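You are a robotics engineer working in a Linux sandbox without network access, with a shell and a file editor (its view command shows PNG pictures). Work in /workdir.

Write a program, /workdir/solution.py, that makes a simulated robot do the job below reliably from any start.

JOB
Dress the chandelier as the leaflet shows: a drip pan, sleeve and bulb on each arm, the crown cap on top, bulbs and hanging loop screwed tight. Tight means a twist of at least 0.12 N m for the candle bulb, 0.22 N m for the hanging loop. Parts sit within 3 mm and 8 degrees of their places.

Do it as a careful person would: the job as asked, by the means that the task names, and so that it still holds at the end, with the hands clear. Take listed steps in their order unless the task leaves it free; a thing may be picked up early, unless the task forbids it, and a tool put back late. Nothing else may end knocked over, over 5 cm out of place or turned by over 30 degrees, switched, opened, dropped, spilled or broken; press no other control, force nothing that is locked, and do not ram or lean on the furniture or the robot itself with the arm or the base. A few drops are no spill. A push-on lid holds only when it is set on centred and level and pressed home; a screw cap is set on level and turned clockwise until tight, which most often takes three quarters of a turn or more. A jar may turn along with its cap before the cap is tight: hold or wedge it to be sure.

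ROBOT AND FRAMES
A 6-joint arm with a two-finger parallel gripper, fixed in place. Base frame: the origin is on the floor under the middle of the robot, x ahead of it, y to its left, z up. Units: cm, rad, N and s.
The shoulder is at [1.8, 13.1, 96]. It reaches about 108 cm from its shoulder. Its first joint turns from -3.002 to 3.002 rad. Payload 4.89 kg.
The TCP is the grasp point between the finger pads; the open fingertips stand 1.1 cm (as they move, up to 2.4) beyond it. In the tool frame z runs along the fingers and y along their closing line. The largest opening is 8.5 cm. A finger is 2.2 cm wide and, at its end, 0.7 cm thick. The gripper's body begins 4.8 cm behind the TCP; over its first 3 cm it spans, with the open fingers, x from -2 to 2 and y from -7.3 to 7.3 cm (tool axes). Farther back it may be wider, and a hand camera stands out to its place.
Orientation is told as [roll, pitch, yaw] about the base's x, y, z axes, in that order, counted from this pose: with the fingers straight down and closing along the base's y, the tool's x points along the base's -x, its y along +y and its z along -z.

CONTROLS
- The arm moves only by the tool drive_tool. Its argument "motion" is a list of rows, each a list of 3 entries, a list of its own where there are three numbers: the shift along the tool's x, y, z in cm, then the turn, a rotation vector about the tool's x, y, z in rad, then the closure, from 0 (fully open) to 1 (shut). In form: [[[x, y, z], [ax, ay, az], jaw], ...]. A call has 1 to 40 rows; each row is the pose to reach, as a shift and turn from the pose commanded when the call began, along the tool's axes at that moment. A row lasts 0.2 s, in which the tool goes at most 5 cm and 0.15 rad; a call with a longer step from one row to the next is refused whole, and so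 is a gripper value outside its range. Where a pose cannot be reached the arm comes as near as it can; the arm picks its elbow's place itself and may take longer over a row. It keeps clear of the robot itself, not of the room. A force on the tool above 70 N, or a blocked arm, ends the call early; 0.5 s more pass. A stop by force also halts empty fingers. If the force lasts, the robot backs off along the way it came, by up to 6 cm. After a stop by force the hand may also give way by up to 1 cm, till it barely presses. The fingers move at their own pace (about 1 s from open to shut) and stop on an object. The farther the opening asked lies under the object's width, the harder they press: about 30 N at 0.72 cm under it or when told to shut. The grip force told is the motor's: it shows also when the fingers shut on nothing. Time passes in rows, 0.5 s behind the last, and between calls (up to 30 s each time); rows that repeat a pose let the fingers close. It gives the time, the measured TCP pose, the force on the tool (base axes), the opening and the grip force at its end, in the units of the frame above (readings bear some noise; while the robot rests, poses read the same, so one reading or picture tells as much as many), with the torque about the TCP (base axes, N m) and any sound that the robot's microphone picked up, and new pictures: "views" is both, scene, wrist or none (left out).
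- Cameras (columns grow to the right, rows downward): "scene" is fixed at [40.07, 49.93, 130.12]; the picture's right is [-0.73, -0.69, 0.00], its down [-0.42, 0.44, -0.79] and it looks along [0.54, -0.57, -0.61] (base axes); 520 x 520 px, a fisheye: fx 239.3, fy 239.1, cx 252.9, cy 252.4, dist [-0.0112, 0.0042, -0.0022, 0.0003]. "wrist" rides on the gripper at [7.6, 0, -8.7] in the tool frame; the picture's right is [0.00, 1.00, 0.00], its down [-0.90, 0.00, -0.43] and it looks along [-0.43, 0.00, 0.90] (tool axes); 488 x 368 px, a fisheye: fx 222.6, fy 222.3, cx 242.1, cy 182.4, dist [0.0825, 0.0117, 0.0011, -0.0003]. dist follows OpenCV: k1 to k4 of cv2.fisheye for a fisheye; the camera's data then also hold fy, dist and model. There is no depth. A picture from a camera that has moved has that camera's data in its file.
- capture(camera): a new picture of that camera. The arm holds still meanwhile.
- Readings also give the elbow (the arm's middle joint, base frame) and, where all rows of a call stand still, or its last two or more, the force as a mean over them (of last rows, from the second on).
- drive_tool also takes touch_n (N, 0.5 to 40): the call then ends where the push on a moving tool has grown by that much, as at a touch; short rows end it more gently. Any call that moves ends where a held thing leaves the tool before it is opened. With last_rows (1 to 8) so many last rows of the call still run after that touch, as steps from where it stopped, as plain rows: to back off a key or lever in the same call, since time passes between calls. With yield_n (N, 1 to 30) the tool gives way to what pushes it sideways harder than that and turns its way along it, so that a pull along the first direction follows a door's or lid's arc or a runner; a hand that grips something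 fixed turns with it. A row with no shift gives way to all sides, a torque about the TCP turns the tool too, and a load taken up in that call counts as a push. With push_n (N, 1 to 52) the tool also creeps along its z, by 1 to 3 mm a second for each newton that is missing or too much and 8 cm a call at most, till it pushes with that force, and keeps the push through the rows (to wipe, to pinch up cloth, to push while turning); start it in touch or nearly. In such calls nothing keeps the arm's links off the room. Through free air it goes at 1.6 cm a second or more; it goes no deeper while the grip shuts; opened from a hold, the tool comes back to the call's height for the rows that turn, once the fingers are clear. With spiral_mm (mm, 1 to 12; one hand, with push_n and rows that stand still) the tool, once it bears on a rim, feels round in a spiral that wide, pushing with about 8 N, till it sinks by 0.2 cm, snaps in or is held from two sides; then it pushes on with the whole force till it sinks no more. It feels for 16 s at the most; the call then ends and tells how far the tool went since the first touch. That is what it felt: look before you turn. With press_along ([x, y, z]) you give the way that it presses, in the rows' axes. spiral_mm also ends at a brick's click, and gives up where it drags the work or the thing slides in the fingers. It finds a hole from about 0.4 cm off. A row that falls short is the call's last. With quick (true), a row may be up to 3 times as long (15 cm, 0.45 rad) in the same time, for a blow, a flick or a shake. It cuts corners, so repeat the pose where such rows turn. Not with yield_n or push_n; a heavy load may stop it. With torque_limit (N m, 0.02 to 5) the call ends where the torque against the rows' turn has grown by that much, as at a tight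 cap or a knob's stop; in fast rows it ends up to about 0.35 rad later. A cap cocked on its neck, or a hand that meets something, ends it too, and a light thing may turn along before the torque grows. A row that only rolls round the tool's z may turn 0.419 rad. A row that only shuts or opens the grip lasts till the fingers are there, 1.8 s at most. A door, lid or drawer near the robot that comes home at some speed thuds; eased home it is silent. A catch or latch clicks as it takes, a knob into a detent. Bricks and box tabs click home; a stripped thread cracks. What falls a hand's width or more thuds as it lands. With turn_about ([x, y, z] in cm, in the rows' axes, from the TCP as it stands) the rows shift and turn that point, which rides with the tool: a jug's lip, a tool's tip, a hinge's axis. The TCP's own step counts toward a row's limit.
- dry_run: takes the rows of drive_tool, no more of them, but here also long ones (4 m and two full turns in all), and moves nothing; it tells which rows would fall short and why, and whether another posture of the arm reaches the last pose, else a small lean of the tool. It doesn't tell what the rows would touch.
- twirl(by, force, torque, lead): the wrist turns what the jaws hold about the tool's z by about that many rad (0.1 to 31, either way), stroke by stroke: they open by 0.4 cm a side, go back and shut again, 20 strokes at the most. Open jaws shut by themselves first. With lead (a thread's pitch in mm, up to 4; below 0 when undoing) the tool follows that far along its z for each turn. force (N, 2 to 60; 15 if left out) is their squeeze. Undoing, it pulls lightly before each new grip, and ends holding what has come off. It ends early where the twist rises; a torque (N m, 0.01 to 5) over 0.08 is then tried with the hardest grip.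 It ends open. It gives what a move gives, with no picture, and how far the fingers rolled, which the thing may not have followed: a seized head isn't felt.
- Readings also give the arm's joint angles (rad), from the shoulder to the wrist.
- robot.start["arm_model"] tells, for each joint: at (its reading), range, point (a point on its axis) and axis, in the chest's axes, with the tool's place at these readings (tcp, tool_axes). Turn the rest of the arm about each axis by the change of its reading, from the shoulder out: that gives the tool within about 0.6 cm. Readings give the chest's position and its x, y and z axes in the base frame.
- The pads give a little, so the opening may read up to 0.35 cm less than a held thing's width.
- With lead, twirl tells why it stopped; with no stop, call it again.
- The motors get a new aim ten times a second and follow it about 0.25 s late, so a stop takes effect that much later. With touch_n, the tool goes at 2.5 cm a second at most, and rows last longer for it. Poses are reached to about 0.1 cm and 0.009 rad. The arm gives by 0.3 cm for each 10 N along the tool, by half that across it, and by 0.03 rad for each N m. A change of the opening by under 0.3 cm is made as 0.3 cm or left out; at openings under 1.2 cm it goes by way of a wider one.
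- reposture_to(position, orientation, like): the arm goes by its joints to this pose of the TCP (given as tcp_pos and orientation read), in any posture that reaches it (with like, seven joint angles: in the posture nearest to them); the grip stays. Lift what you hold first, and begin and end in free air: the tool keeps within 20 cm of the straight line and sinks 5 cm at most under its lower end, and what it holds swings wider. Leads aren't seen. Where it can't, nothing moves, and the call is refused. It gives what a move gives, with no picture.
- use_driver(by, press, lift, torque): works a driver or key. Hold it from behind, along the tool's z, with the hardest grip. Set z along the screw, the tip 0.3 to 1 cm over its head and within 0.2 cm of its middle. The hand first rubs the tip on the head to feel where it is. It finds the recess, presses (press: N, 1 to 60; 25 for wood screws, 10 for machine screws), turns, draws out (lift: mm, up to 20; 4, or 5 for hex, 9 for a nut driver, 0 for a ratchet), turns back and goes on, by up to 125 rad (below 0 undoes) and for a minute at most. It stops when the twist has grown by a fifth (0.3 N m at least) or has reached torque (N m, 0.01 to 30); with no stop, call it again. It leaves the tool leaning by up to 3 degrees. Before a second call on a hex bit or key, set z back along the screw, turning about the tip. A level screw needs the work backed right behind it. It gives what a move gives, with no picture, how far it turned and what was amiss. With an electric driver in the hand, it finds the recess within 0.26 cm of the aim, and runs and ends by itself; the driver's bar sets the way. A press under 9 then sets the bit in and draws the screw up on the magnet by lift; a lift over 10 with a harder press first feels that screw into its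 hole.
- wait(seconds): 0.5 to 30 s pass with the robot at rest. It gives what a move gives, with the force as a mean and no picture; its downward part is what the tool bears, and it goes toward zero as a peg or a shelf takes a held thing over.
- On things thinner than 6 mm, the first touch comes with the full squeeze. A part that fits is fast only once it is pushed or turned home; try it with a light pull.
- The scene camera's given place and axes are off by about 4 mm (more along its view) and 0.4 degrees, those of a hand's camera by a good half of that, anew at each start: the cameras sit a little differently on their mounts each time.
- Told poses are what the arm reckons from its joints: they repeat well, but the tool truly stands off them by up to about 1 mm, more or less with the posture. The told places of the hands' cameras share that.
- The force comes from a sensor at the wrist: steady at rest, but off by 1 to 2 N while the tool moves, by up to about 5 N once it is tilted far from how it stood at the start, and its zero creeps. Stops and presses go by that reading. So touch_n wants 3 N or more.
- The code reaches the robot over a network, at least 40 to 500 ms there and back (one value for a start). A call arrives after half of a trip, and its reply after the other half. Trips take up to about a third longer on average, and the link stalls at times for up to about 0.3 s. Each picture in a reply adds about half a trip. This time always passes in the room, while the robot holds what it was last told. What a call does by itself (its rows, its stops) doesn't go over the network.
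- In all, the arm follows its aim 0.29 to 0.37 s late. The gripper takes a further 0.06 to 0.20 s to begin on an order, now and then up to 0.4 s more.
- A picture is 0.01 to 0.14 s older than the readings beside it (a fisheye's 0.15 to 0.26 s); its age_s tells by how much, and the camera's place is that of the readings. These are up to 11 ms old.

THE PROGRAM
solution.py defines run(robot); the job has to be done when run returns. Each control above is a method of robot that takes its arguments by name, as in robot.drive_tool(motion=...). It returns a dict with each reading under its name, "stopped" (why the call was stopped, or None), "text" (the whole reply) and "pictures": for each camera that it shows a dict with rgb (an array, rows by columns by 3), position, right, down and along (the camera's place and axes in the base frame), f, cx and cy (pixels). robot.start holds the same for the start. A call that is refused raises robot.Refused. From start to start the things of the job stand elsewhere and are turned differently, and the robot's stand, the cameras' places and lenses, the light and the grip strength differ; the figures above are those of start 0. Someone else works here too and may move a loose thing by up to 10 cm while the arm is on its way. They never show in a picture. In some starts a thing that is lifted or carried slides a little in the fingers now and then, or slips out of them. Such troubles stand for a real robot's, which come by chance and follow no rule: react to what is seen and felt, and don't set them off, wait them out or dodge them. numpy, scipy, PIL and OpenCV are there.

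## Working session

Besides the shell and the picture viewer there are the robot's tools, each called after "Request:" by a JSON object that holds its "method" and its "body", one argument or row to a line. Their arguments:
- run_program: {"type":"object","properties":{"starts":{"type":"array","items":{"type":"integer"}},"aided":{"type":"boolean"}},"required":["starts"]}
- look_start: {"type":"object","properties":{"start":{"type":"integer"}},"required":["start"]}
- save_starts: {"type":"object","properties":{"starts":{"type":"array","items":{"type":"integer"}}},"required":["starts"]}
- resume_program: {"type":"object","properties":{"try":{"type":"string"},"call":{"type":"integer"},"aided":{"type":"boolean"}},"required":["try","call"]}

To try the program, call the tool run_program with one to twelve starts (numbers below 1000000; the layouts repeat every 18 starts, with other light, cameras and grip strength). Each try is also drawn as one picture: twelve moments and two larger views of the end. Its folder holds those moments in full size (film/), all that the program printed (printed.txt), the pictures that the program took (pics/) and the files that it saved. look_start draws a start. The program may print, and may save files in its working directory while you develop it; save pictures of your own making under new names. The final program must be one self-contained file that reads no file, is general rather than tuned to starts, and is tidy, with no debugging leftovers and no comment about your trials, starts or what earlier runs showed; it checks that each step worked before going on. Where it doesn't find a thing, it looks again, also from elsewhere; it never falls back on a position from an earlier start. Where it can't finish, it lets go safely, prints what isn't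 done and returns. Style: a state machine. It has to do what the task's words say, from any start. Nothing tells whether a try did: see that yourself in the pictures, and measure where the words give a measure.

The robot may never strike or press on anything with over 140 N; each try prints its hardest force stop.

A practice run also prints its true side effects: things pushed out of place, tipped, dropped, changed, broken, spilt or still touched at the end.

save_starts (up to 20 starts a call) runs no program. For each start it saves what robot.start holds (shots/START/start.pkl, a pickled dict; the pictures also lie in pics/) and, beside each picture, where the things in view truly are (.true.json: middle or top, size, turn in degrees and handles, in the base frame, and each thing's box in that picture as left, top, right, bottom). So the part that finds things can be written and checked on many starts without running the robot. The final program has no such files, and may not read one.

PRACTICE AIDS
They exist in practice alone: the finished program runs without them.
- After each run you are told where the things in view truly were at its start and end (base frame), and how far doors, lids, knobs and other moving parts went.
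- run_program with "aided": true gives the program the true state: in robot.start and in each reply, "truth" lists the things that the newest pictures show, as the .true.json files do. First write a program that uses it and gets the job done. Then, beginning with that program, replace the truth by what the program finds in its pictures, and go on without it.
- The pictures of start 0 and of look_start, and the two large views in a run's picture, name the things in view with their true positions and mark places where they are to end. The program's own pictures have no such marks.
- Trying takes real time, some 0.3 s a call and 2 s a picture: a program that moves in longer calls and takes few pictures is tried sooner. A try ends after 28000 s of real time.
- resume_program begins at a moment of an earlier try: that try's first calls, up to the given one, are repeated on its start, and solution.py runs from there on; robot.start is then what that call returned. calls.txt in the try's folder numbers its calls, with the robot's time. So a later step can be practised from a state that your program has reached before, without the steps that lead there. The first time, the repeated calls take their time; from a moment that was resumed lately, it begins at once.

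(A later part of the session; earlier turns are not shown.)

```bash
cd /workdir/dev; cat src/40_view.py src/50_world.py
```

```text
# ---------------------------------------------------------------- seeing

# Colours as (brightness, its spread, blueness, its spread), in log ratios to the table's blue.
COLOURS = {'table': (-.1, .4, 0., .085), 'dark': (-.95, .27, -.28, .12), 'bronze': (-.1, .28, -.53, .055),
           'pale': (.12, .25, -.39, .055), 'white': (.62, .17, -.32, .09), 'wood': (.15, .3, -.76, .08),
           'brass': (0., .4, -1.25, .25)}
# How a colour's outline shows, going outward: as weights of lighter, darker, bluer and less blue.
CONTRAST = {'dark': (1, 0, 0, 0), 'white': (0, .6, 1, 0), 'brass': (0, 0, .7, 0), 'wood': (0, 0, 1.2, 0),
            'pale': (.3, .35, 1.6, 1.2), 'bronze': (.3, .3, 1.6, .6)}
ANY_CONTRAST = (1.6, 1.6, 1.6, 1.6)         # for a part in the air, which may be in shade or before anything
ON_TABLE = (1., 1., .005, 1e-4, 1e-4, 1.)   # how a thing that rests on the table may be off, as for fit
SPANS = (4, 3, 2, 1.5, 1, 1)                # how many pixels away edges are sought, step by step

# Match is the share of the visible outline that lies on an edge; seen counts the views by the share that they show.
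Fit = namedtuple('Fit', 'pose match seen')


class Edges(namedtuple('Edges', 'points normals offset good seen')):
    """Outline points, their normals in pixels per cm, their edges' offsets and strengths, and the share in sight."""

    def slope(self, centre, frame):
        """How many pixels each point moves outward for shifts along, and turns about, the axes of frame."""
        return np.hstack([self.normals @ frame, np.cross(self.points - centre, self.normals) @ frame])


class View:
    """One picture with its camera. Pixels that the hand covers are never used."""

    def __init__(self, picture, blue=None, tool=None, opening=OPEN):
        position, right = np.array(picture['position'], float), np.array(picture['right'], float)
        self.told = Pose(position, axes(picture['along'], right))
        self.camera, self.tool = self.told, tool
        self.focal, self.centre = np.array([picture['f'], picture['fy']]), np.array([picture['cx'], picture['cy']])
        self.lens = np.append(np.array(picture['dist'])[::-1], 1.)
        rgb = picture['rgb'].astype(np.float32) + 4
        smooth = cv2.GaussianBlur(rgb, (0, 0), .9)
        self.blue = self.table_colour(smooth, blue)
        self.rgb = cv2.GaussianBlur(rgb, (0, 0), .6) / self.blue
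        ratio = np.log(smooth / self.blue)
        self.light, self.tint = ratio.mean(2), ratio[..., 2] - ratio[..., 0]
        self.free = np.zeros(self.light.shape, np.uint8)
        cv2.circle(self.free, tuple(int(c) for c in self.centre), int(self.focal[0] * 1.13), 1, -1)
        self.free[:2] = self.free[-2:] = self.free[:, :2] = self.free[:, -2:] = 0
        if tool is not None:
            for low, high in hand_boxes(opening)[:-2]:
                edges = np.linspace(corners(low, high), corners(low, high)[:, None], 6).reshape(-1, 3)
                cv2.fillConvexPoly(self.free, cv2.convexHull(self.pixels(tool.apply(edges)).astype(np.int32)), 0)
            self.free = cv2.erode(self.free, np.ones((5, 5), np.uint8))

    @staticmethod
    def table_colour(rgb, known):
        red, green, blue = np.moveaxis(rgb[::2, ::2], 2, 0)
        tint = np.log(blue / red)
        bluish = (green > 45) & (green > 1.06 * red) & (tint > .11)
        if known is not None:
            bluish &= abs(tint - math.log(known[2] / known[0])) < .08
        if known is not None and bluish.mean() < .1 or not bluish.any():
            return known if known is not None else np.float32([100, 118, 132])
        return np.median(rgb[::2, ::2][bluish], 0)

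    def share(self, colour):
        """How likely each pixel is to show this colour; 'other' stands for all but the table's."""
        odds = {name: np.exp(-((self.light - a) / b) ** 2 / 2 - ((self.tint - c) / d) ** 2 / 2)
                for name, (a, b, c, d) in COLOURS.items()}
        total = sum(odds.values()) + .002
        odds.update(other=total - odds['table'], pale=odds['pale'] + .7 * odds['white'])
        return odds[colour] / total

    def pixels(self, points):
        local = (points - self.camera.p) @ self.camera.R
        off = np.hypot(local[..., 0], local[..., 1]) + 1e-9
        angle = np.minimum(np.arctan2(off, local[..., 2]), 1.7)
        scale = angle * np.polyval(self.lens, angle * angle) / off
        return local[..., :2] * scale[..., None] * self.focal + self.centre

    @staticmethod
    def sample(image, pixels):
        return cv2.remap(image, pixels.astype(np.float32), None, cv2.INTER_LINEAR)

    def clear_of(self, spheres):
        """The mask of usable pixels that show none of these spheres."""
        mask = self.free.copy()
        sizes = 1.1 * spheres[:, 3] * self.focal[0] / np.linalg.norm(spheres[:, :3] - self.camera.p, axis=1) + 1
        for column, row, size in np.rint(np.column_stack([self.pixels(spheres[:, :3]), sizes])).astype(int).tolist():
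            cv2.circle(mask, (column, row), size, 0, -1)
        return mask

    def outline(self, shape, pose):
        """Points on a shape's outline, about two pixels apart, with their outward normals and their pieces' numbers."""
        eye, found = self.camera.p, []
        for piece in (pose.apply(cloud) for _, cloud in shape.pieces):
            local = (piece - eye) @ axes(piece.mean(0) - eye, np.array([1., .1, .01]))
            start = piece[cv2.convexHull((local[:, :2] / local[:, 2:]).astype(np.float32), returnPoints=False)[:, 0]]
            run = np.roll(start, -1, 0) - start
            normal = np.cross(unit(start + run - eye), unit(start - eye))
            reach = np.append(0, np.cumsum(np.linalg.norm(normal, axis=1)))
            spacing = max(2 / self.focal[0], reach[-1] / 160)
            place = np.interp(np.arange(0, reach[-1], spacing), reach, np.arange(len(reach)))
            side = place.astype(int)
            found.append((start[side] + run[side] * (place - side)[:, None], unit(normal)[side], unit(normal)))
        points, normals = (np.vstack([f[i] for f in found]) for i in (0, 1))
        owner = np.repeat(np.arange(len(found)), [len(f[0]) for f in found])
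        keep = np.ones(len(points), bool)
        for i, (_, _, sides) in enumerate(found):
            keep &= (owner == i) | ((unit(points - eye) @ sides.T).max(1) > 1.5 / self.focal[0])
        return points[keep], normals[keep], owner[keep]

    def edges(self, shape, pose, mask, span, contrast=None):
        """The nearest good edge across a shape's outline, at each point of it that the mask leaves in sight."""
        points, normals, owner = self.outline(shape, pose)
        seen = self.sample(mask, self.pixels(points)[None])[0] > 0
        points, normals, owner = points[seen], normals[seen], owner[seen]
        if not seen.any():
            return Edges(points, normals, np.zeros(0), np.zeros(0), 0.)
        pixel = np.linalg.norm(points - self.camera.p, axis=1, keepdims=True) / self.focal[0]
        steps = np.arange(-math.ceil(2 * span) - 2., math.ceil(2 * span) + 3.)
        profile = self.sample(self.rgb, self.pixels(points[:, None] + steps[:, None] * (normals * pixel)[:, None]))
        rise = (profile[:, 2:] - profile[:, :-2]) / (profile.mean((1, 2), keepdims=True) + .2)
        light, tint = rise.mean(2), rise[..., 2] - rise[..., 0]
        expected = np.array([contrast or CONTRAST[colour] for colour, _ in shape.pieces])[owner]
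        strength = (np.maximum([light, -light, tint, -tint], 0) * expected.T[:, :, None]).sum(0)
        before, here, after = strength[:, :-2], strength[:, 1:-1], strength[:, 2:]
        offset = steps[2:-2] + np.clip((after - before) / (2 * np.maximum(2 * here - before - after, 1e-6)), -.5, .5)
        good = np.where((here >= before) & (here >= after), np.clip(here / .2 - .15, 0, 1), 0)
        best = np.arange(len(points)), (good * np.exp(-(offset / span) ** 2 / 2)).argmax(1)
        return Edges(points, normals / pixel, offset[best], good[best], seen.mean())


def settle(found, slopes, span, spread, change):
    """One robust least-squares step of some parameters toward the edges found, and how well the edges then match."""
    slope, prior = np.vstack(slopes), np.diag(np.array(spread, float) ** -2)
    offset, good = np.concatenate([e.offset for e in found]), np.concatenate([e.good for e in found])
    step = np.zeros(len(change))
    for _ in range(3):
        weighted = slope.T * (good / (1 + ((offset - slope @ step) * 1.6 / span) ** 2) ** 2 / span ** 2)
        step = np.linalg.solve(weighted @ slope + prior, weighted @ offset - prior @ change)
    return change + step, (good * np.exp(-(offset - slope @ step) ** 2 / 2)).sum() / (len(good) + 4)


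def fit(shape, pose, views, masks=None, spread=ON_TABLE, frame=np.eye(3), spans=SPANS, contrast=None):
    """Moves a shape until its outline lies on the edges in the views.

    Spread is how far the pose may be off, as three shifts and three turns along the axes of frame."""
    middle, first, change = shape.spheres[:, :3].mean(0), pose, np.zeros(6)
    masks = masks or [view.free for view in views]
    for span in spans:
        found = [view.edges(shape, pose, mask, span, contrast) for view, mask in zip(views, masks)]
        change, match = settle(found, [e.slope(pose.apply(middle), frame) for e in found], span, spread, change)
        pose = first.turned(turn(frame @ change[3:]), first.apply(middle)).moved(frame @ change[:3])
    return Fit(pose, match, sum(e.seen for e in found))


def calibrate(pose, views):
    """Fits the chandelier and the camera's true seat on the hand together. Gives the fit and that seat."""
    first, change = pose, np.zeros(12)
    spread = (1, 1, 1e-4, 1e-6, 1e-6, .1) + (.1, .1, .2, .0015, .0015, .0015)
    for span in (4, 3, 3, 2, 2, 1.5, 1, 1, 1):
        found = [view.edges(CHANDELIER, pose, view.free, span) for view in views]
        slopes = [np.hstack([e.slope(pose.p, np.eye(3)), -e.slope(*view.camera)]) for e, view in zip(found, views)]
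        change, match = settle(found, slopes, span, spread, change)
        pose, seat = Pose(first.p + change[:3], turn(change[3:6]) @ first.R), Pose(change[6:9], turn(change[9:]))
        for view in views:
            view.camera = view.told * seat
    return Fit(pose, match, sum(e.seen for e in found)), seat


def fit_in_hand(shape, pose, view, margin):
    """Fits a held part. It counts as slid or swung between the pads if it then matches better by this margin."""
    # Only its colour tells the outer edge of a bronze rim from the inner one.
    tool, contrast = view.tool, None if shape in (PAN, CAP) else ANY_CONTRAST

    def loosely(start, spans):
        return fit(shape, start, [view], None, (.25, .1, .25, .02, .06, .02), tool.R, spans, contrast)

    def merit(found):
        return (found.match - .35) * found.seen - np.dot(found.pose.gap(pose), (.03, .1))
    snug = fit(shape, pose, [view], None, (.12, .1, .15, .02, .025, .02), tool.R, (8, 6) + SPANS, contrast)
    starts = [pose.turned(turn(tool.R[:, 1] * swing), tool.p).moved(tool.R @ (x, 0, z))
              for x, z, swing in itertools.product((-.9, -.45, 0, .45, .9), (-.7, 0, .7, 1.4), (-.3, -.15, 0, .15, .3))]
    rough = sorted((loosely(start, (8, 5, 3, 2)) for start in starts), key=merit)[-8:]
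    slid = max((loosely(found.pose, (2, 1.5, 1, 1)) for found in rough), key=merit)
    return slid if merit(slid) > merit(snug) + margin else snug._replace(pose=pose.blend(snug.pose, .6))


def level_grid(low, high, cell):
    """Points (rows, columns, 3) at height zero between two corners."""
    return np.stack(np.meshgrid(*(np.arange(a, b, cell) for a, b in zip(low[:2], high[:2])), [0.]), -1)[:, :, 0]


class Plan:
    """What the views show at a given height, laid out on a level grid and averaged."""

    def __init__(self, views, masks, low, high, cell):
        self.views, self.masks, self.cell = views, masks, cell
        self.grid = level_grid(low, high, cell)

    def layer(self, z, colour):
        """The mean share of a colour in each cell at height z; nearer views count more, and unseen cells get little."""
        points, share, total = self.grid + UP * z, .015, .1
        for view, mask in zip(self.views, self.masks):
            pixels = view.pixels(points)
            weight = View.sample(mask, pixels) * np.minimum(45 ** 2 / ((points - view.camera.p) ** 2).sum(2), 2)
            share, total = share + View.sample(view.share(colour), pixels) * weight, total + weight
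        return np.float32(share / total)

    def search(self, shape, rest, z, yaws, floor, count, inside=None, colour=None):
        """The best places for a resting shape, as poses, judged by its footprint at height z above the table."""
        spheres = placed(rest, shape.spheres)
        spheres = spheres[abs(spheres[:, 2] - z) < spheres[:, 3] + 1]
        n = int((np.linalg.norm(spheres[:, :2], axis=1) + spheres[:, 3]).max() / self.cell + 1.2 / self.cell)
        cells = np.stack(np.meshgrid(*[np.arange(-n, n + 1) * self.cell] * 2), -1)
        gap = (np.linalg.norm(cells[:, :, None] - spheres[:, :2], axis=3) - spheres[:, 3]).min(2).astype(np.float32)
        share = self.layer(TABLE + z, colour or shape.pieces[0][0])
        scores = []
        for yaw in yaws:
            rotation = cv2.getRotationMatrix2D((n, n), -math.degrees(yaw), 1)
            turned = cv2.warpAffine(gap, rotation, gap.shape, borderValue=9)
            body, border = (k.astype(np.float32) / k.sum() for k in (turned < -.05, abs(turned - .7) < .35))
            scores.append(cv2.filter2D(share, -1, body - .8 * border))
        score, which = np.max(scores, 0), np.argmax(scores, 0)
        peaks = (score > floor) & (score >= cv2.dilate(score, np.ones((int(2.4 / self.cell) | 1,) * 2, np.uint8)))
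        if inside is not None:
            peaks[peaks] = inside(self.grid[peaks])
        spots, which = self.grid[peaks] + UP * TABLE, which[peaks]
        return [Pose(spots[i], turn(UP * yaws[which[i]])) * rest for i in np.argsort(-score[peaks])[:count]]
# ---------------------------------------------------------------- what is where

class Thing:
    """A shape in its place."""

    def __init__(self, shape, pose):
        self.shape, self.pose = shape, pose
        self.slack = shape in THREADS       # it still has to be screwed tight
        self.studied = False                # it has been measured from several sides

    @property
    def spheres(self):
        return placed(self.pose, self.shape.spheres)

    @property
    def middle(self):
        return self.spheres[:, :3].mean(0)

    @property
    def lowest(self):
        return (self.spheres[:, 2] - self.spheres[:, 3]).min()

    @property
    def upturned(self):
        return self.shape in TOPPLES and self.pose.R[2, 2] < 0

    @property
    def symmetric(self):
        """It looks the same from all sides."""
        return abs(self.pose.R[2, 2]) > .9 and self.shape is not LOOP

    @property
    def grips(self):
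        return STRADDLES if self.shape is LOOP and self.pose.R[2, 2] > .8 else GRIPS[self.shape]

    @property
    def leaning(self):
        """It rests in none of its usual ways."""
        tilts = np.arccos(np.clip([pose.R[2, 2] for pose in [self.pose, UPRIGHT] + self.shape.rests], -1, 1))
        return abs(tilts[1:] - tilts[0]).min() > .13


def reversed_pose(shape, pose):
    """The pose of a lying part that is turned end for end."""
    middle = (shape.spheres[:, 2].max() + .4) / 2 + .3 * (shape is BULB)
    return pose.turned(turn(UP * np.pi), pose.apply(UP * middle))


def touching(a, b):
    """How far two sets of spheres stay apart; below zero where they overlap."""
    return (np.linalg.norm(a[:, None, :3] - b[:, :3], axis=2) - a[:, None, 3] - b[:, 3]).min()


def largest_patch(cells, grain):
    """The largest connected patch of marked cells, without what is thinner than grain; all cells if there is none."""
    cells = cv2.morphologyEx(np.uint8(cells), cv2.MORPH_OPEN, np.ones((grain, grain)))
    count, labels, stats, _ = cv2.connectedComponentsWithStats(cells)
    return labels == (1 + stats[1:, 4].argmax() if count > 1 else 0)


class World:
    """The table, the chandelier, the furnishings and the parts, as last seen."""
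    # What is searched for: the shape, its way of resting, the height looked at, the turns tried, and the least score.
    SEARCHES = [(BULB, 0, 1.75, 15, .35), (PAN, 0, 1.1, 1, .25), (CAP, 0, 1., 1, .25),
                (SLEEVE, 0, 5., 1, .2), (SLEEVE, 1, 1.3, 12, .3), (LOOP, 0, 1., 24, .3), (LOOP, 1, 2.6, 16, .35)]

    def __init__(self):
        self.chandelier = self.table = self.half = None
        self.furnishings, self.loose, self.fitted = [], [], []
        self.failed = []        # tool poses in which taking or putting on a part went wrong
        self.chance = np.random.default_rng(0)

    def failures(self, thing):
        return sum(np.linalg.norm(pose.p - thing.middle) < 6 for pose in self.failed)

    def things(self, *without):
        return [t for t in [self.chandelier] + self.furnishings + self.fitted + self.loose if t and t not in without]

    def spheres(self, *without):
        return np.vstack([t.spheres for t in self.things(*without)] + [np.zeros((0, 4))])

    def posts(self, shape):
        """The points on the table under the posts that still lack a part of this shape."""
        spots = [SOCKET_RADIUS * heading(i * np.pi / 2) for i in range(4)] if ORDER.count(shape) > 1 else [np.zeros(3)]
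        return [p for p in self.chandelier.pose.apply(np.array(spots))
                if not any(t.shape is shape and np.linalg.norm((t.pose.p - p)[:2]) < 3 for t in self.fitted)]

    def post_under(self, thing):
        """The point under the post on which a loose part stands upright; None if it stands on none."""
        foot = thing.pose.p - UP * MOUNTS[thing.shape].rest
        spots = [spot for spot in self.posts(thing.shape) if np.linalg.norm(spot - foot) < 1.1]
        return spots[0] if spots and thing.pose.R[2, 2] > .98 else None

    def put_on(self, thing, spot, R):
        """Notes that a part now rests on the post over this point, turned about like these axes."""
        self.loose.remove(thing)
        self.fitted.append(thing)
        thing.pose = Pose(spot + UP * MOUNTS[thing.shape].rest, axes(UP, R[:, 0]))

    def masks(self, views, things):
        """For each view the pixels that these things leave clear; the chandelier's flat foot hides nothing."""
        spheres = np.vstack([t.spheres[t.spheres[:, 2] > TABLE + .6] if t is self.chandelier else t.spheres
                             for t in things])
        return [view.clear_of(spheres) for view in views]

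    def sight(self, view, target, *without):
        """The pixels of a view in which nothing stands before the target, given as spheres."""
        spheres = self.spheres(*without)
        distances, to_target = (np.linalg.norm(s[:, :3] - view.camera.p, axis=1) for s in (spheres, target))
        spheres = spheres[(distances < to_target.mean()) & (spheres[:, 2] > target[:, 2].min())]
        apart = (np.linalg.norm(spheres[:, None, :3] - target[:, :3], axis=2) - target[:, 3]).min(1) > .5
        return view.clear_of(spheres[apart])

    def on_table(self, points, margin=0.):
        return (abs((points - self.table.p) @ self.table.R)[..., :2] + margin < self.half).all(-1)

    def ground(self, point):
        """The height of the highest thing that may bear a part at this place."""
        x, y, _ = abs(self.chandelier.pose.inverse().apply(point))
        tops = [t.shape.pieces[0][1][:, 2].max() for t in self.furnishings
                if t.shape is not LEAFLET and (abs(t.pose.inverse().apply(point))[:2] < (15, 4)).all()]
        return TABLE + max(tops + [.75 * (x + y < 9.9)])

    def find_chandelier(self, views):
        plan = Plan(views, [v.free for v in views], (-60, -110), (120, 110), .5)
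        yaws = np.radians(np.arange(0, 90, 2))
        fits = [fit(CHANDELIER, pose, views) for pose in plan.search(SOCKETS, UPRIGHT, 13, yaws, .3, 4)]
        fits = [f for f in fits if f.match > .4 and f.seen > 1]
        if fits:
            self.chandelier = Thing(CHANDELIER, max(fits, key=lambda f: f.match).pose)
        return bool(fits)

    def find_furnishings(self, views):
        """The table's edges, the two wooden racks and the leaflet."""
        centre, self.furnishings = self.chandelier.pose.p, []
        masks = self.masks(views, [self.chandelier] + self.fitted)
        plan = Plan(views, masks, centre - 85, centre + 85, .5)
        top = plan.grid[largest_patch(plan.layer(TABLE, 'table') > .4, 5)]
        middle, size, angle = cv2.minAreaRect(np.float32(top[:, :2]))
        back = heading(math.radians(angle + 90 * (size[0] > size[1])))
        self.table = Pose(np.array([*middle, TABLE]), axes(UP, np.cross(back, UP) * np.sign(back[:2] @ middle)))
        self.half = np.array([max(size), min(size)]) / 2
        for pose in plan.search(BLOCK, UPRIGHT, 2, np.radians(np.arange(0, 180, 5)), .42, 4, self.on_table):
            fits = {shape: fit(shape, pose, views, masks, spans=(6, 4, 3, 2, 1, 1)) for shape in (BLOCK, BOARD)}
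            shape, found = max(fits.items(), key=lambda item: item[1].match)
            if found.match > .5 and all(t.shape is not shape for t in self.furnishings):
                self.furnishings.append(Thing(shape, found.pose))
        masks = self.masks(views, [self.chandelier] + self.fitted + self.furnishings)
        plan = Plan(views, masks, centre - 85, centre + 85, .5)
        yaws = bearing(self.table.R[:, 0]) + np.radians(np.arange(-60, 61, 3))
        fits = [fit(LEAFLET, pose, views, masks, (3, 3, .005, 1e-4, 1e-4, 1), spans=(12, 8, 6, 4, 3, 2, 1, 1))
                for pose in plan.search(LEAFLET, UPRIGHT, 0, yaws, .4, 3, lambda p: self.on_table(p, 12), 'other')]
        self.furnishings += [Thing(LEAFLET, f.pose) for f in sorted(fits, key=lambda f: -f.match)[:1]]

    @staticmethod
    def measure(shape, pose, views, masks, spans=SPANS):
        """Fits a resting part, either way up; one that rests on something else may be at any height."""
        thing, contrast = Thing(shape, pose), ANY_CONTRAST if pose.p[2] > TABLE + 7 else None
        rise, lean = (.2, .06) if thing.leaning else (.1, .01) if thing.lowest > TABLE + .3 else (.005, 1e-4)
        spread = (1, 1, rise, lean, lean, 1e-4 if thing.symmetric else 1)
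        fits = [fit(shape, pose, views, masks, spread, spans=spans, contrast=contrast)]
        if shape in TOPPLES and not thing.leaning:
            flipped = pose * shape.rests[1]
            fits.append(fit(shape, flipped, views, masks, spread, spans=(8, 6) + spans, contrast=contrast))
        fits = [f._replace(match=f.match - .1 * Thing(shape, f.pose).upturned) for f in fits]
        return max(fits, key=lambda f: f.match - .3 * abs(Thing(shape, f.pose).lowest - thing.lowest))

    @staticmethod
    def measure_freely(shape, starts, views, masks):
        """The best fit, at any slant, from some rough starts."""
        def loosely(start, spans):
            contrast = ANY_CONTRAST if start.p[2] > TABLE + 7 else None
            found = fit(shape, start, views, masks, (1, 1, 1, .4, .4, .4), spans=spans, contrast=contrast)
            return found._replace(match=found.match - .1 - (Thing(shape, found.pose).lowest < TABLE - .35))
        rough = sorted((loosely(start, (8, 5, 4, 3, 2)) for start in starts), key=lambda f: f.match)[-3:]
        return max((loosely(found.pose, (2, 1.5, 1, 1)) for found in rough), key=lambda f: f.match)

    def measure_leaning(self, shape, pose, views, masks):
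        """Fits a part that may have come to rest on something."""
        middle, sides = Thing(shape, pose).middle, [pose] + [pose * shape.rests[-1]] * (shape in TOPPLES)
        starts = [side.turned(turn(slant * heading(i * np.pi / 2)), middle).moved(UP * rise)
                  for side in sides for slant, rise, i in [(0, .7, 0), (0, 2.6, 0)] + [(.45, 1., i) for i in range(4)]]
        return self.measure_freely(shape, starts, views, masks)

    def measure_askew(self, thing, views):
        """Fits a part that may hang askew on the top of its post."""
        shape, top = thing.shape, np.append(thing.pose.p[:2], TABLE + MOUNTS[thing.shape].entry - .1)
        masks = [self.sight(view, placed(UPRIGHT.moved(top), shape.spheres), thing) for view in views]
        starts = [Pose(top, turn(.33 * heading(i * np.pi / 3)) @ turn(UP * k * np.pi / 6))
                  for i in range(6) for k in range(6 if shape is LOOP else 1)]
        return self.measure_freely(shape, starts, views, masks)

    def measure_nearby(self, thing, view):
        """Fits a resting part in a close picture; if it has rolled or been nudged, its surroundings are searched."""
        shape, masks = thing.shape, [self.sight(view, thing.spheres, thing)]
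        found = self.measure(shape, thing.pose, [view], masks)
        if found.match > .65:
            return found
        others, yaws = self.spheres(thing), (0,) if thing.symmetric else (-.35, 0, .35)
        starts = [thing.pose.turned(turn(UP * yaw), thing.middle).moved((x, y, 0))
                  for x, y, yaw in itertools.product(np.arange(-2, 3), np.arange(-2, 3), yaws)]
        fits = [self.measure(shape, start, [view], masks, spans=(8, 6) + SPANS) for start in starts]
        fits = [f for f in fits if f.match > max(.6, found.match + .15) and f.seen > .5
                and touching(placed(f.pose, shape.spheres), others) > -.8]
        return max([found] + fits, key=lambda f: f.match)

    def measure_on_post(self, thing, views, highest=0.):
        """Fits a part that is on its post, where it may have turned, or sit higher than thought, up to this height."""
        shape, fits = thing.shape, []
        spread = (.08, .08, .2, .02, .02, .2 if shape is LOOP else 1e-4)
        yaws = np.arange(8 if shape is LOOP else 1) * np.pi / 8
        for rise, yaw in itertools.product(np.arange(0, max(highest - thing.pose.p[2], .1), .5), yaws):
            pose = thing.pose.turned(turn(UP * yaw), thing.pose.p).moved(UP * rise)
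            masks = [self.sight(view, placed(pose, shape.spheres), thing) for view in views]
            found = [fit(shape, pose, views, masks, spread, contrast=contrast) for contrast in (None, ANY_CONTRAST)]
            fits += [(f.match - .08 * (rise > 0) - .08 * (yaw > 0) - (f.seen < .3), f) for f in found]
        return max(fits, key=lambda f: f[0])[1]

    def find_parts(self, views, leaning):
        """Looks for the parts that are not yet fitted, also for leaning ones if so told; tells whether it found all.

        A part that stays missing keeps its last place, to be kept clear of and looked at from close by."""
        tall = [self.chandelier] + self.fitted + [t for t in self.furnishings if t.shape is LEAFLET]
        masks = self.masks(views, tall)
        reach = self.table.apply(corners((*-self.half, 0), (*self.half, 0)))
        plan, candidates = Plan(views, masks, reach.min(0) - 3, reach.max(0) + 3, .3), []
        before, self.loose, wanted = self.loose, [], list(ORDER)
        for thing in self.fitted:
            wanted.remove(thing.shape)
        for shape, rest, z, turns, floor in (s for s in self.SEARCHES if s[0] in wanted):
            yaws = np.arange(turns) * (2 if shape is LOOP else 1) * np.pi / turns
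            count = 24 if z > 3 else 12
            for pose in plan.search(shape, shape.rests[rest], z, yaws, floor, count, lambda p: self.on_table(p, -1)):
                starts = [pose] + [reversed_pose(shape, pose)] * (shape is BULB)
                for start, lift in itertools.product(starts, {0., self.ground(Thing(shape, pose).middle) - TABLE}):
                    candidates.append((shape, self.measure(shape, start.moved(UP * lift), views, masks)))
        candidates += [(t.shape, self.measure(t.shape, t.pose, views, masks)) for t in before]

        def vacant(shape, found):
            return shape in wanted and touching(placed(found.pose, shape.spheres), self.spheres()) > -.8
        for threshold in (.72, .55):
            if threshold < .7:
                masks = self.masks(views, tall + self.loose)
                candidates = [(s, self.measure(s, f.pose, views, masks)) for s, f in candidates
                              if s in wanted and f.match > .15]
                doubtful = sorted((c for c in candidates if leaning and vacant(*c)), key=lambda c: -c[1].match)[:12]
                candidates += [(s, self.measure_leaning(s, f.pose, views, masks)) for s, f in doubtful]
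            for shape, found in sorted(candidates, key=lambda c: -c[1].match):
                if found.match > threshold and found.seen > .8 and vacant(shape, found):
                    self.loose.append(Thing(shape, found.pose))
                    wanted.remove(shape)
        self.loose += [t for t in before if t.shape in wanted
                       and not any(np.linalg.norm(t.middle - new.middle) < 2 for new in self.loose)]
        return not wanted
```

Request:
{"method": "run_program", "body": {
  "starts": [134,135,136,137,138,142,143,144,145,146],
  "aided": false
}}

```text
start 134: the program ran to its end; ended at 2421 s after 685 calls; force stops 0; side effects: none; picture: runs/047_start134/film.png
truly, at the start (base frame, cm): drip pan middle [90.7, 4.6, 74.8], turned -19.0 degrees; candle sleeve middle [84.8, -26.0, 77.5], turned -151.0 degrees; drip pan middle [72.5, -23.8, 74.8], turned -31.0 degrees; candle sleeve middle [55.9, -16.3, 77.5], turned 157.0 degrees; drip pan middle [77.0, -0.5, 74.8], turned 59.0 degrees; candle sleeve middle [56.1, -32.5, 77.5], turned 87.0 degrees; drip pan middle [41.5, -22.9, 74.8], turned 5.0 degrees; candle sleeve middle [62.7, 3.2, 77.5], turned -72.0 degrees; crown cap middle [28.9, -56.1, 74.7], turned 117.0 degrees; candle bulb middle [57.9, -38.0, 75.7], turned -18.0 degrees; candle bulb middle [47.8, -31.9, 75.7], turned 53.0 degrees; candle bulb middle [42.4, -54.2, 75.7], turned -113.0 degrees; candle bulb middle [21.6, -46.5, 75.7], turned -168.0 degrees; hanging loop middle [67.5, -31.9, 75.0], turned 153.0 degrees
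truly, at the end (base frame, cm): drip pan middle [47.1, -25.8, 83.6], turned -16.0 degrees; candle sleeve middle [75.2, -25.8, 86.7], turned 51.0 degrees; drip pan middle [75.1, -25.8, 83.6], turned -178.0 degrees; candle sleeve middle [61.2, -11.8, 86.7], turned -34.0 degrees; drip pan middle [61.1, -39.8, 83.6], turned 67.0 degrees; candle sleeve middle [47.2, -25.8, 86.7], turned -72.0 degrees; drip pan middle [61.1, -11.8, 83.6], turned -174.0 degrees; candle sleeve middle [61.1, -39.8, 86.7], turned 99.0 degrees; crown cap middle [61.1, -25.7, 98.0], turned -72.0 degrees; candle bulb middle [47.2, -25.8, 93.7], turned -71.0 degrees; candle bulb middle [61.2, -11.8, 93.7], turned 115.0 degrees; candle bulb middle [75.2, -25.8, 93.7], turned -93.0 degrees; candle bulb middle [61.2, -39.8, 93.7], turned -94.0 degrees; hanging loop middle [61.2, -25.8, 101.7], turned 54.0 degrees

start 135: the program ran to its end; ended at 2381 s after 729 calls; force stops 0; side effects: none; picture: runs/047_start135/film.png
truly, at the start (base frame, cm): drip pan middle [22.6, 61.4, 74.8], turned 40.0 degrees; candle sleeve middle [21.3, 48.3, 77.5], turned 66.0 degrees; drip pan middle [10.9, 70.1, 74.8], turned 176.0 degrees; candle sleeve middle [15.1, 75.6, 77.5], turned -38.0 degrees; drip pan middle [33.5, 73.0, 74.8], turned -145.0 degrees; candle sleeve middle [42.4, 55.2, 77.5], turned -9.0 degrees; drip pan middle [71.3, 15.5, 74.8], turned 0.0 degrees; candle sleeve middle [36.7, 53.4, 77.5], turned -26.0 degrees; crown cap middle [45.0, 38.0, 74.7], turned -50.0 degrees; candle bulb middle [86.5, 34.7, 75.7], turned 98.0 degrees; candle bulb middle [65.6, 6.9, 75.7], turned -109.0 degrees; candle bulb middle [50.5, 27.2, 75.7], turned 54.0 degrees; candle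 bulb middle [62.9, 58.0, 75.7], turned -171.0 degrees; hanging loop middle [75.4, 54.1, 75.0], turned 25.0 degrees
truly, at the end (base frame, cm): drip pan middle [40.1, 47.0, 83.6], turned 52.0 degrees; candle sleeve middle [54.1, 33.0, 86.7], turned -129.0 degrees; drip pan middle [54.1, 33.0, 83.6], turned 175.0 degrees; candle sleeve middle [68.1, 47.0, 86.7], turned 130.0 degrees; drip pan middle [54.1, 61.1, 83.6], turned -115.0 degrees; candle sleeve middle [54.2, 61.0, 86.7], turned -172.0 degrees; drip pan middle [68.2, 47.0, 83.6], turned -1.0 degrees; candle sleeve middle [40.2, 47.0, 86.7], turned 144.0 degrees; crown cap middle [54.0, 47.0, 98.0], turned 125.0 degrees; candle bulb middle [54.1, 33.0, 93.7], turned -61.0 degrees; candle bulb middle [40.1, 47.0, 93.7], turned -83.0 degrees; candle bulb middle [54.1, 61.0, 93.7], turned 91.0 degrees; candle bulb middle [68.1, 47.0, 93.7], turned -127.0 degrees; hanging loop middle [54.1, 47.0, 101.7], turned -120.0 degrees

start 136: the program ran to its end; ended at 2503 s after 685 calls; force stops 0; side effects: none; picture: runs/047_start136/film.png
truly, at the start (base frame, cm): drip pan middle [49.1, -9.9, 74.8], turned 44.0 degrees; candle sleeve middle [71.1, -8.4, 77.5], turned 159.0 degrees; drip pan middle [69.5, 1.0, 74.8], turned 41.0 degrees; candle sleeve middle [52.2, -17.0, 75.1], turned -84.0 degrees; drip pan middle [74.4, -15.7, 74.8], turned -92.0 degrees; candle sleeve middle [63.4, -6.6, 75.1], turned -44.0 degrees; drip pan middle [12.2, -50.6, 74.8], turned -149.0 degrees; candle sleeve middle [59.8, -1.1, 77.5], turned -158.0 degrees; crown cap middle [51.2, -69.0, 74.7], turned -55.0 degrees; candle bulb middle [30.8, -27.0, 75.7], turned -167.0 degrees; candle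 bulb middle [38.3, -22.0, 75.7], turned -122.0 degrees; candle bulb middle [27.7, -72.0, 75.7], turned 138.0 degrees; candle bulb middle [22.7, -67.3, 75.7], turned -140.0 degrees; hanging loop middle [44.1, -48.9, 75.0], turned -82.0 degrees
truly, at the end (base frame, cm): drip pan middle [50.6, -50.5, 83.6], turned 42.0 degrees; candle sleeve middle [64.5, -36.4, 86.7], turned -38.0 degrees; drip pan middle [36.5, -36.4, 83.6], turned 39.0 degrees; candle sleeve middle [36.6, -36.4, 86.7], turned -47.0 degrees; drip pan middle [50.5, -22.5, 83.6], turned -80.0 degrees; candle sleeve middle [50.6, -50.5, 86.7], turned 103.0 degrees; drip pan middle [64.5, -36.4, 83.6], turned -129.0 degrees; candle sleeve middle [50.5, -22.4, 86.7], turned 13.0 degrees; crown cap middle [50.5, -36.4, 98.0], turned 116.0 degrees; candle bulb middle [50.6, -50.4, 93.7], turned 170.0 degrees; candle bulb middle [50.6, -22.4, 93.7], turned 103.0 degrees; candle bulb middle [64.6, -36.4, 93.7], turned -94.0 degrees; candle bulb middle [36.6, -36.4, 93.7], turned -175.0 degrees; hanging loop middle [50.6, -36.4, 101.7], turned 155.0 degrees

start 137: the program ran to its end; ended at 2562 s after 707 calls; force stops 0; side effects: none; picture: runs/047_start137/film.png
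truly, at the start (base frame, cm): drip pan middle [45.4, -2.1, 74.8], turned 32.0 degrees; candle sleeve middle [43.1, 17.0, 77.5], turned -74.0 degrees; drip pan middle [49.3, 31.5, 74.8], turned 3.0 degrees; candle sleeve middle [60.1, -2.2, 77.5], turned 21.0 degrees; drip pan middle [50.1, 20.9, 74.8], turned 80.0 degrees; candle sleeve middle [52.9, -17.6, 77.5], turned 10.0 degrees; drip pan middle [80.4, -22.0, 74.8], turned 155.0 degrees; candle sleeve middle [66.5, 29.0, 77.5], turned 140.0 degrees; crown cap middle [64.2, -54.7, 74.7], turned 27.0 degrees; candle bulb middle [52.1, -56.7, 75.7], turned -126.0 degrees; candle bulb middle [77.6, -50.2, 75.7], turned 101.0 degrees; candle bulb middle [64.2, -6.0, 75.7], turned 60.0 degrees; candle bulb middle [52.2, -48.9, 75.7], turned -146.0 degrees; hanging loop middle [80.9, -39.0, 75.0], turned 45.0 degrees
truly, at the end (base frame, cm): drip pan middle [51.6, -24.9, 83.6], turned 86.0 degrees; candle sleeve middle [51.6, -24.9, 86.7], turned 87.0 degrees; drip pan middle [71.4, -24.9, 83.6], turned 3.0 degrees; candle sleeve middle [71.3, -24.9, 86.7], turned -171.0 degrees; drip pan middle [51.6, -5.1, 83.6], turned 106.0 degrees; candle sleeve middle [51.6, -5.0, 86.7], turned 177.0 degrees; drip pan middle [71.4, -5.1, 83.6], turned 155.0 degrees; candle sleeve middle [71.3, -5.0, 86.7], turned -47.0 degrees; crown cap middle [61.4, -15.0, 98.0], turned -163.0 degrees; candle bulb middle [51.6, -5.1, 93.7], turned -107.0 degrees; candle bulb middle [51.6, -24.9, 93.7], turned 59.0 degrees; candle bulb middle [71.4, -24.9, 93.7], turned -18.0 degrees; candle bulb middle [71.4, -5.1, 93.7], turned -94.0 degrees; hanging loop middle [61.5, -15.0, 101.7], turned 88.0 degrees

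start 138: the program ran to its end; ended at 2693 s after 824 calls; force stops 0; side effects: none; picture: runs/047_start138/film.png
truly, at the start (base frame, cm): drip pan middle [65.7, -57.1, 74.8], turned -95.0 degrees; candle sleeve middle [81.8, -54.6, 78.7], turned -72.0 degrees; drip pan middle [92.8, -35.7, 74.8], turned 94.0 degrees; candle sleeve middle [81.3, -26.0, 77.5], turned 166.0 degrees; drip pan middle [92.7, -58.1, 74.8], turned 125.0 degrees; candle sleeve middle [96.6, -27.8, 77.5], turned -137.0 degrees; drip pan middle [47.2, -44.1, 74.8], turned 8.0 degrees; candle sleeve middle [74.4, -31.5, 77.5], turned -169.0 degrees; crown cap middle [56.5, -35.8, 74.7], turned -68.0 degrees; candle bulb middle [23.5, -50.4, 75.7], turned -88.0 degrees; candle bulb middle [70.3, -43.5, 75.7], turned 76.0 degrees; candle bulb middle [39.5, -33.6, 75.7], turned -7.0 degrees; candle bulb middle [49.5, -63.3, 75.7], turned 153.0 degrees; hanging loop middle [25.0, -40.5, 75.0], turned 20.0 degrees
truly, at the end (base frame, cm): drip pan middle [50.1, -56.4, 83.6], turned -55.0 degrees; candle sleeve middle [69.9, -56.5, 86.7], turned 133.0 degrees; drip pan middle [69.9, -56.4, 83.6], turned 90.0 degrees; candle sleeve middle [50.0, -56.4, 86.7], turned 3.0 degrees; drip pan middle [50.1, -36.6, 83.6], turned 164.0 degrees; candle sleeve middle [69.9, -36.6, 86.7], turned 25.0 degrees; drip pan middle [70.0, -36.6, 83.6], turned 8.0 degrees; candle sleeve middle [50.0, -36.6, 86.7], turned 7.0 degrees; crown cap middle [60.0, -46.6, 98.0], turned 93.0 degrees; candle bulb middle [69.9, -36.6, 93.7], turned 86.0 degrees; candle bulb middle [50.1, -36.6, 93.7], turned -104.0 degrees; candle bulb middle [69.9, -56.4, 93.7], turned 95.0 degrees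; candle bulb middle [50.1, -56.4, 93.7], turned 107.0 degrees; hanging loop middle [60.0, -46.5, 101.7], turned 54.0 degrees

start 142: the program ran to its end; ended at 2628 s after 728 calls; force stops 0; side effects: none; picture: runs/047_start142/film.png
truly, at the start (base frame, cm): drip pan middle [80.9, -5.5, 74.8], turned 150.0 degrees; candle sleeve middle [75.8, -26.3, 77.5], turned 107.0 degrees; drip pan middle [93.1, -1.9, 74.8], turned 19.0 degrees; candle sleeve middle [49.8, -30.1, 77.5], turned 59.0 degrees; drip pan middle [64.2, -24.3, 74.8], turned 128.0 degrees; candle sleeve middle [51.2, -22.6, 77.5], turned 104.0 degrees; drip pan middle [52.8, -50.7, 74.8], turned 116.0 degrees; candle sleeve middle [68.4, -29.6, 77.5], turned 77.0 degrees; crown cap middle [41.5, -67.3, 74.7], turned 166.0 degrees; candle bulb middle [29.9, -62.3, 75.7], turned 152.0 degrees; candle bulb middle [65.2, -47.0, 75.7], turned -74.0 degrees; candle bulb middle [42.4, -38.8, 75.7], turned -75.0 degrees; candle bulb middle [68.5, -58.4, 75.7], turned 39.0 degrees; hanging loop middle [63.9, -66.2, 75.0], turned 95.0 degrees
truly, at the end (base frame, cm): drip pan middle [57.6, -22.5, 83.6], turned 150.0 degrees; candle sleeve middle [57.7, -50.4, 86.7], turned -81.0 degrees; drip pan middle [57.6, -50.4, 83.6], turned 20.0 degrees; candle sleeve middle [71.7, -36.4, 86.7], turned -124.0 degrees; drip pan middle [71.5, -36.5, 83.6], turned 128.0 degrees; candle sleeve middle [43.6, -36.5, 86.7], turned -32.0 degrees; drip pan middle [43.6, -36.4, 83.6], turned 117.0 degrees; candle sleeve middle [57.6, -22.4, 86.7], turned -113.0 degrees; crown cap middle [57.6, -36.5, 98.0], turned -24.0 degrees; candle bulb middle [57.6, -50.4, 93.7], turned 55.0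 degrees; candle bulb middle [43.6, -36.4, 93.7], turned -103.0 degrees; candle bulb middle [57.6, -22.4, 93.7], turned 96.0 degrees; candle bulb middle [71.6, -36.4, 93.7], turned -95.0 degrees; hanging loop middle [57.6, -36.4, 101.7], turned 52.0 degrees
approach: the candle bulb is no longer where it was

start 143: the program ran to its end; ended at 3043 s after 819 calls; force stops 0; side effects: none; picture: runs/047_start143/film.png
truly, at the start (base frame, cm): drip pan middle [70.2, -19.3, 74.8], turned 149.0 degrees; candle sleeve middle [48.8, -16.6, 77.5], turned -32.0 degrees; drip pan middle [80.7, -25.9, 74.8], turned -13.0 degrees; candle sleeve middle [36.1, -29.7, 77.5], turned 79.0 degrees; drip pan middle [58.7, -35.4, 74.8], turned -109.0 degrees; candle sleeve middle [48.6, -55.1, 77.5], turned -94.0 degrees; drip pan middle [13.9, -52.3, 74.8], turned 142.0 degrees; candle sleeve middle [65.2, -5.1, 77.5], turned 154.0 degrees; crown cap middle [31.7, -66.5, 74.7], turned -9.0 degrees; candle bulb middle [23.0, -76.7, 75.7], turned -61.0 degrees; candle bulb middle [39.5, -30.8, 75.7], turned -62.0 degrees; candle bulb middle [28.1, -37.7, 75.7], turned -118.0 degrees; candle bulb middle [47.2, -61.7, 75.7], turned 143.0 degrees; hanging loop middle [10.6, -60.3, 75.0], turned 105.0 degrees
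truly, at the end (base frame, cm): drip pan middle [50.6, -57.5, 83.6], turned 161.0 degrees; candle sleeve middle [50.6, -29.5, 86.7], turned 146.0 degrees; drip pan middle [64.6, -43.5, 83.6], turned -10.0 degrees; candle sleeve middle [50.5, -57.5, 86.7], turned -106.0 degrees; drip pan middle [50.5, -29.5, 83.6], turned -101.0 degrees; candle sleeve middle [36.6, -43.5, 86.7], turned -61.0 degrees; drip pan middle [36.6, -43.4, 83.6], turned 143.0 degrees; candle sleeve middle [64.5, -43.5, 86.7], turned -36.0 degrees; crown cap middle [50.5, -43.5, 98.0], turned 161.0 degrees; candle bulb middle [50.6, -29.5, 93.7], turned 111.0 degrees; candle bulb middle [36.5, -43.5, 93.7], turned -175.0 degrees; candle bulb middle [64.5, -43.5, 93.7], turned -95.0 degrees; candle bulb middle [50.5, -57.5, 93.7], turned 149.0 degrees; hanging loop middle [50.5, -43.5, 101.7], turned 57.0 degrees
approach: the fingers touched something on the way to the candle bulb
approach: the fingers touched something on the way to the candle bulb
grip: the fingers missed the candle bulb

start 144: the program ran to its end; ended at 2469 s after 753 calls; force stops 0; side effects: none; picture: runs/047_start144/film.png
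truly, at the start (base frame, cm): drip pan middle [74.1, 38.4, 74.8], turned 22.0 degrees; candle sleeve middle [65.7, 52.6, 77.5], turned 155.0 degrees; drip pan middle [61.1, 44.3, 74.8], turned 63.0 degrees; candle sleeve middle [64.7, 33.7, 77.5], turned 41.0 degrees; drip pan middle [72.0, 17.9, 74.8], turned -120.0 degrees; candle sleeve middle [59.8, 7.2, 77.5], turned 122.0 degrees; drip pan middle [50.2, 2.8, 74.8], turned -33.0 degrees; candle sleeve middle [79.3, 46.2, 77.5], turned 66.0 degrees; crown cap middle [57.9, -41.5, 74.7], turned -30.0 degrees; candle bulb middle [82.3, -11.0, 75.7], turned 140.0 degrees; candle bulb middle [51.7, -18.1, 75.7], turned 154.0 degrees; candle bulb middle [77.1, -8.8, 75.7], turned 31.0 degrees; candle bulb middle [87.5, 2.5, 75.7], turned 97.0 degrees; hanging loop middle [73.5, -39.2, 75.0], turned -5.0 degrees
truly, at the end (base frame, cm): drip pan middle [81.4, 14.9, 83.6], turned 57.0 degrees; candle sleeve middle [61.6, 14.9, 86.7], turned -18.0 degrees; drip pan middle [61.6, -4.9, 83.6], turned 71.0 degrees; candle sleeve middle [81.5, -4.9, 86.7], turned -146.0 degrees; drip pan middle [61.6, 14.9, 83.6], turned -113.0 degrees; candle sleeve middle [61.7, -4.9, 86.7], turned -68.0 degrees; drip pan middle [81.4, -4.9, 83.6], turned -33.0 degrees; candle sleeve middle [81.5, 14.9, 86.7], turned -96.0 degrees; crown cap middle [71.5, 5.1, 98.0], turned 145.0 degrees; candle bulb middle [61.6, -4.9, 93.7], turned -105.0 degrees; candle bulb middle [81.4, -4.9, 93.7], turned -85.0 degrees; candle bulb middle [61.6, 14.9, 93.7], turned -127.0 degrees; candle bulb middle [81.4, 14.9, 93.7], turned -126.0 degrees; hanging loop middle [71.5, 5.0, 101.7], turned 64.0 degrees

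start 145: the program ran to its end; ended at 2530 s after 738 calls; force stops 0; side effects: none; picture: runs/047_start145/film.png
truly, at the start (base frame, cm): drip pan middle [89.8, -12.5, 74.8], turned -174.0 degrees; candle sleeve middle [88.2, -4.1, 77.5], turned -40.0 degrees; drip pan middle [63.7, -14.8, 74.8], turned -127.0 degrees; candle sleeve middle [64.4, -0.5, 77.5], turned -115.0 degrees; drip pan middle [78.8, 1.1, 74.8], turned -28.0 degrees; candle sleeve middle [66.3, -22.7, 77.5], turned -162.0 degrees; drip pan middle [39.2, -58.2, 74.8], turned 102.0 degrees; candle sleeve middle [50.2, -18.1, 77.5], turned 10.0 degrees; crown cap middle [58.9, -70.2, 74.7], turned -17.0 degrees; candle bulb middle [52.8, -24.8, 75.7], turned 120.0 degrees; candle bulb middle [66.2, -43.4, 75.7], turned -1.0 degrees; candle bulb middle [43.8, -66.3, 75.7], turned -160.0 degrees; candle bulb middle [23.0, -45.2, 75.7], turned 162.0 degrees; hanging loop middle [49.5, -40.1, 75.0], turned 146.0 degrees
truly, at the end (base frame, cm): drip pan middle [61.2, -18.9, 83.6], turned -166.0 degrees; candle sleeve middle [75.1, -32.9, 86.7], turned 122.0 degrees; drip pan middle [47.2, -32.9, 83.6], turned 89.0 degrees; candle sleeve middle [61.2, -46.9, 86.7], turned 48.0 degrees; drip pan middle [61.2, -46.9, 83.6], turned 142.0 degrees; candle sleeve middle [61.1, -18.9, 86.7], turned 7.0 degrees; drip pan middle [75.2, -32.9, 83.6], turned 106.0 degrees; candle sleeve middle [47.1, -32.9, 86.7], turned -138.0 degrees; crown cap middle [61.1, -32.8, 98.0], turned 154.0 degrees; candle bulb middle [61.2, -18.9, 93.7], turned 117.0 degrees; candle bulb middle [47.2, -32.9, 93.7], turned -83.0 degrees; candle bulb middle [75.2, -32.9, 93.7], turned -94.0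 degrees; candle bulb middle [61.2, -46.9, 93.7], turned 165.0 degrees; hanging loop middle [61.2, -32.9, 101.7], turned 57.0 degrees
grip: the drip pan is no longer where it was

start 146: the program ran to its end; ended at 2658 s after 758 calls; force stops 0; side effects: none; picture: runs/047_start146/film.png
truly, at the start (base frame, cm): drip pan middle [79.5, 15.4, 74.8], turned -10.0 degrees; candle sleeve middle [69.4, -5.3, 77.5], turned -115.0 degrees; drip pan middle [71.9, -14.0, 74.8], turned -77.0 degrees; candle sleeve middle [85.1, -19.7, 77.5], turned 162.0 degrees; drip pan middle [95.8, 4.2, 74.8], turned -98.0 degrees; candle sleeve middle [93.3, 12.1, 77.5], turned 30.0 degrees; drip pan middle [23.0, -33.8, 74.8], turned 136.0 degrees; candle sleeve middle [58.3, -7.3, 77.5], turned -37.0 degrees; crown cap middle [36.0, -44.2, 74.7], turned 5.0 degrees; candle bulb middle [57.6, -32.0, 75.7], turned -32.0 degrees; candle bulb middle [75.0, -27.7, 75.7], turned 37.0 degrees; candle bulb middle [28.5, -40.1, 75.7], turned -86.0 degrees; candle bulb middle [66.7, -29.2, 75.7], turned 144.0 degrees; hanging loop middle [52.7, -57.5, 75.0], turned -22.0 degrees
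truly, at the end (base frame, cm): drip pan middle [61.2, -32.8, 83.6], turned -10.0 degrees; candle sleeve middle [47.2, -18.8, 86.7], turned 87.0 degrees; drip pan middle [61.2, -4.8, 83.6], turned -77.0 degrees; candle sleeve middle [61.2, -4.8, 86.7], turned -33.0 degrees; drip pan middle [47.2, -18.8, 83.6], turned -99.0 degrees; candle sleeve middle [75.1, -18.7, 86.7], turned -155.0 degrees; drip pan middle [75.1, -18.7, 83.6], turned 148.0 degrees; candle sleeve middle [61.1, -32.8, 86.7], turned 133.0 degrees; crown cap middle [61.2, -18.7, 98.0], turned 175.0 degrees; candle bulb middle [61.2, -4.8, 93.7], turned 109.0 degrees; candle bulb middle [61.2, -32.8, 93.7], turned -105.0 degrees; candle bulb middle [47.2, -18.7, 93.7], turned -102.0 degrees; candle bulb middle [75.2, -18.8, 93.7], turned -128.0 degrees; hanging loop middle [61.2, -18.8, 101.7], turned 48.0 degrees
```

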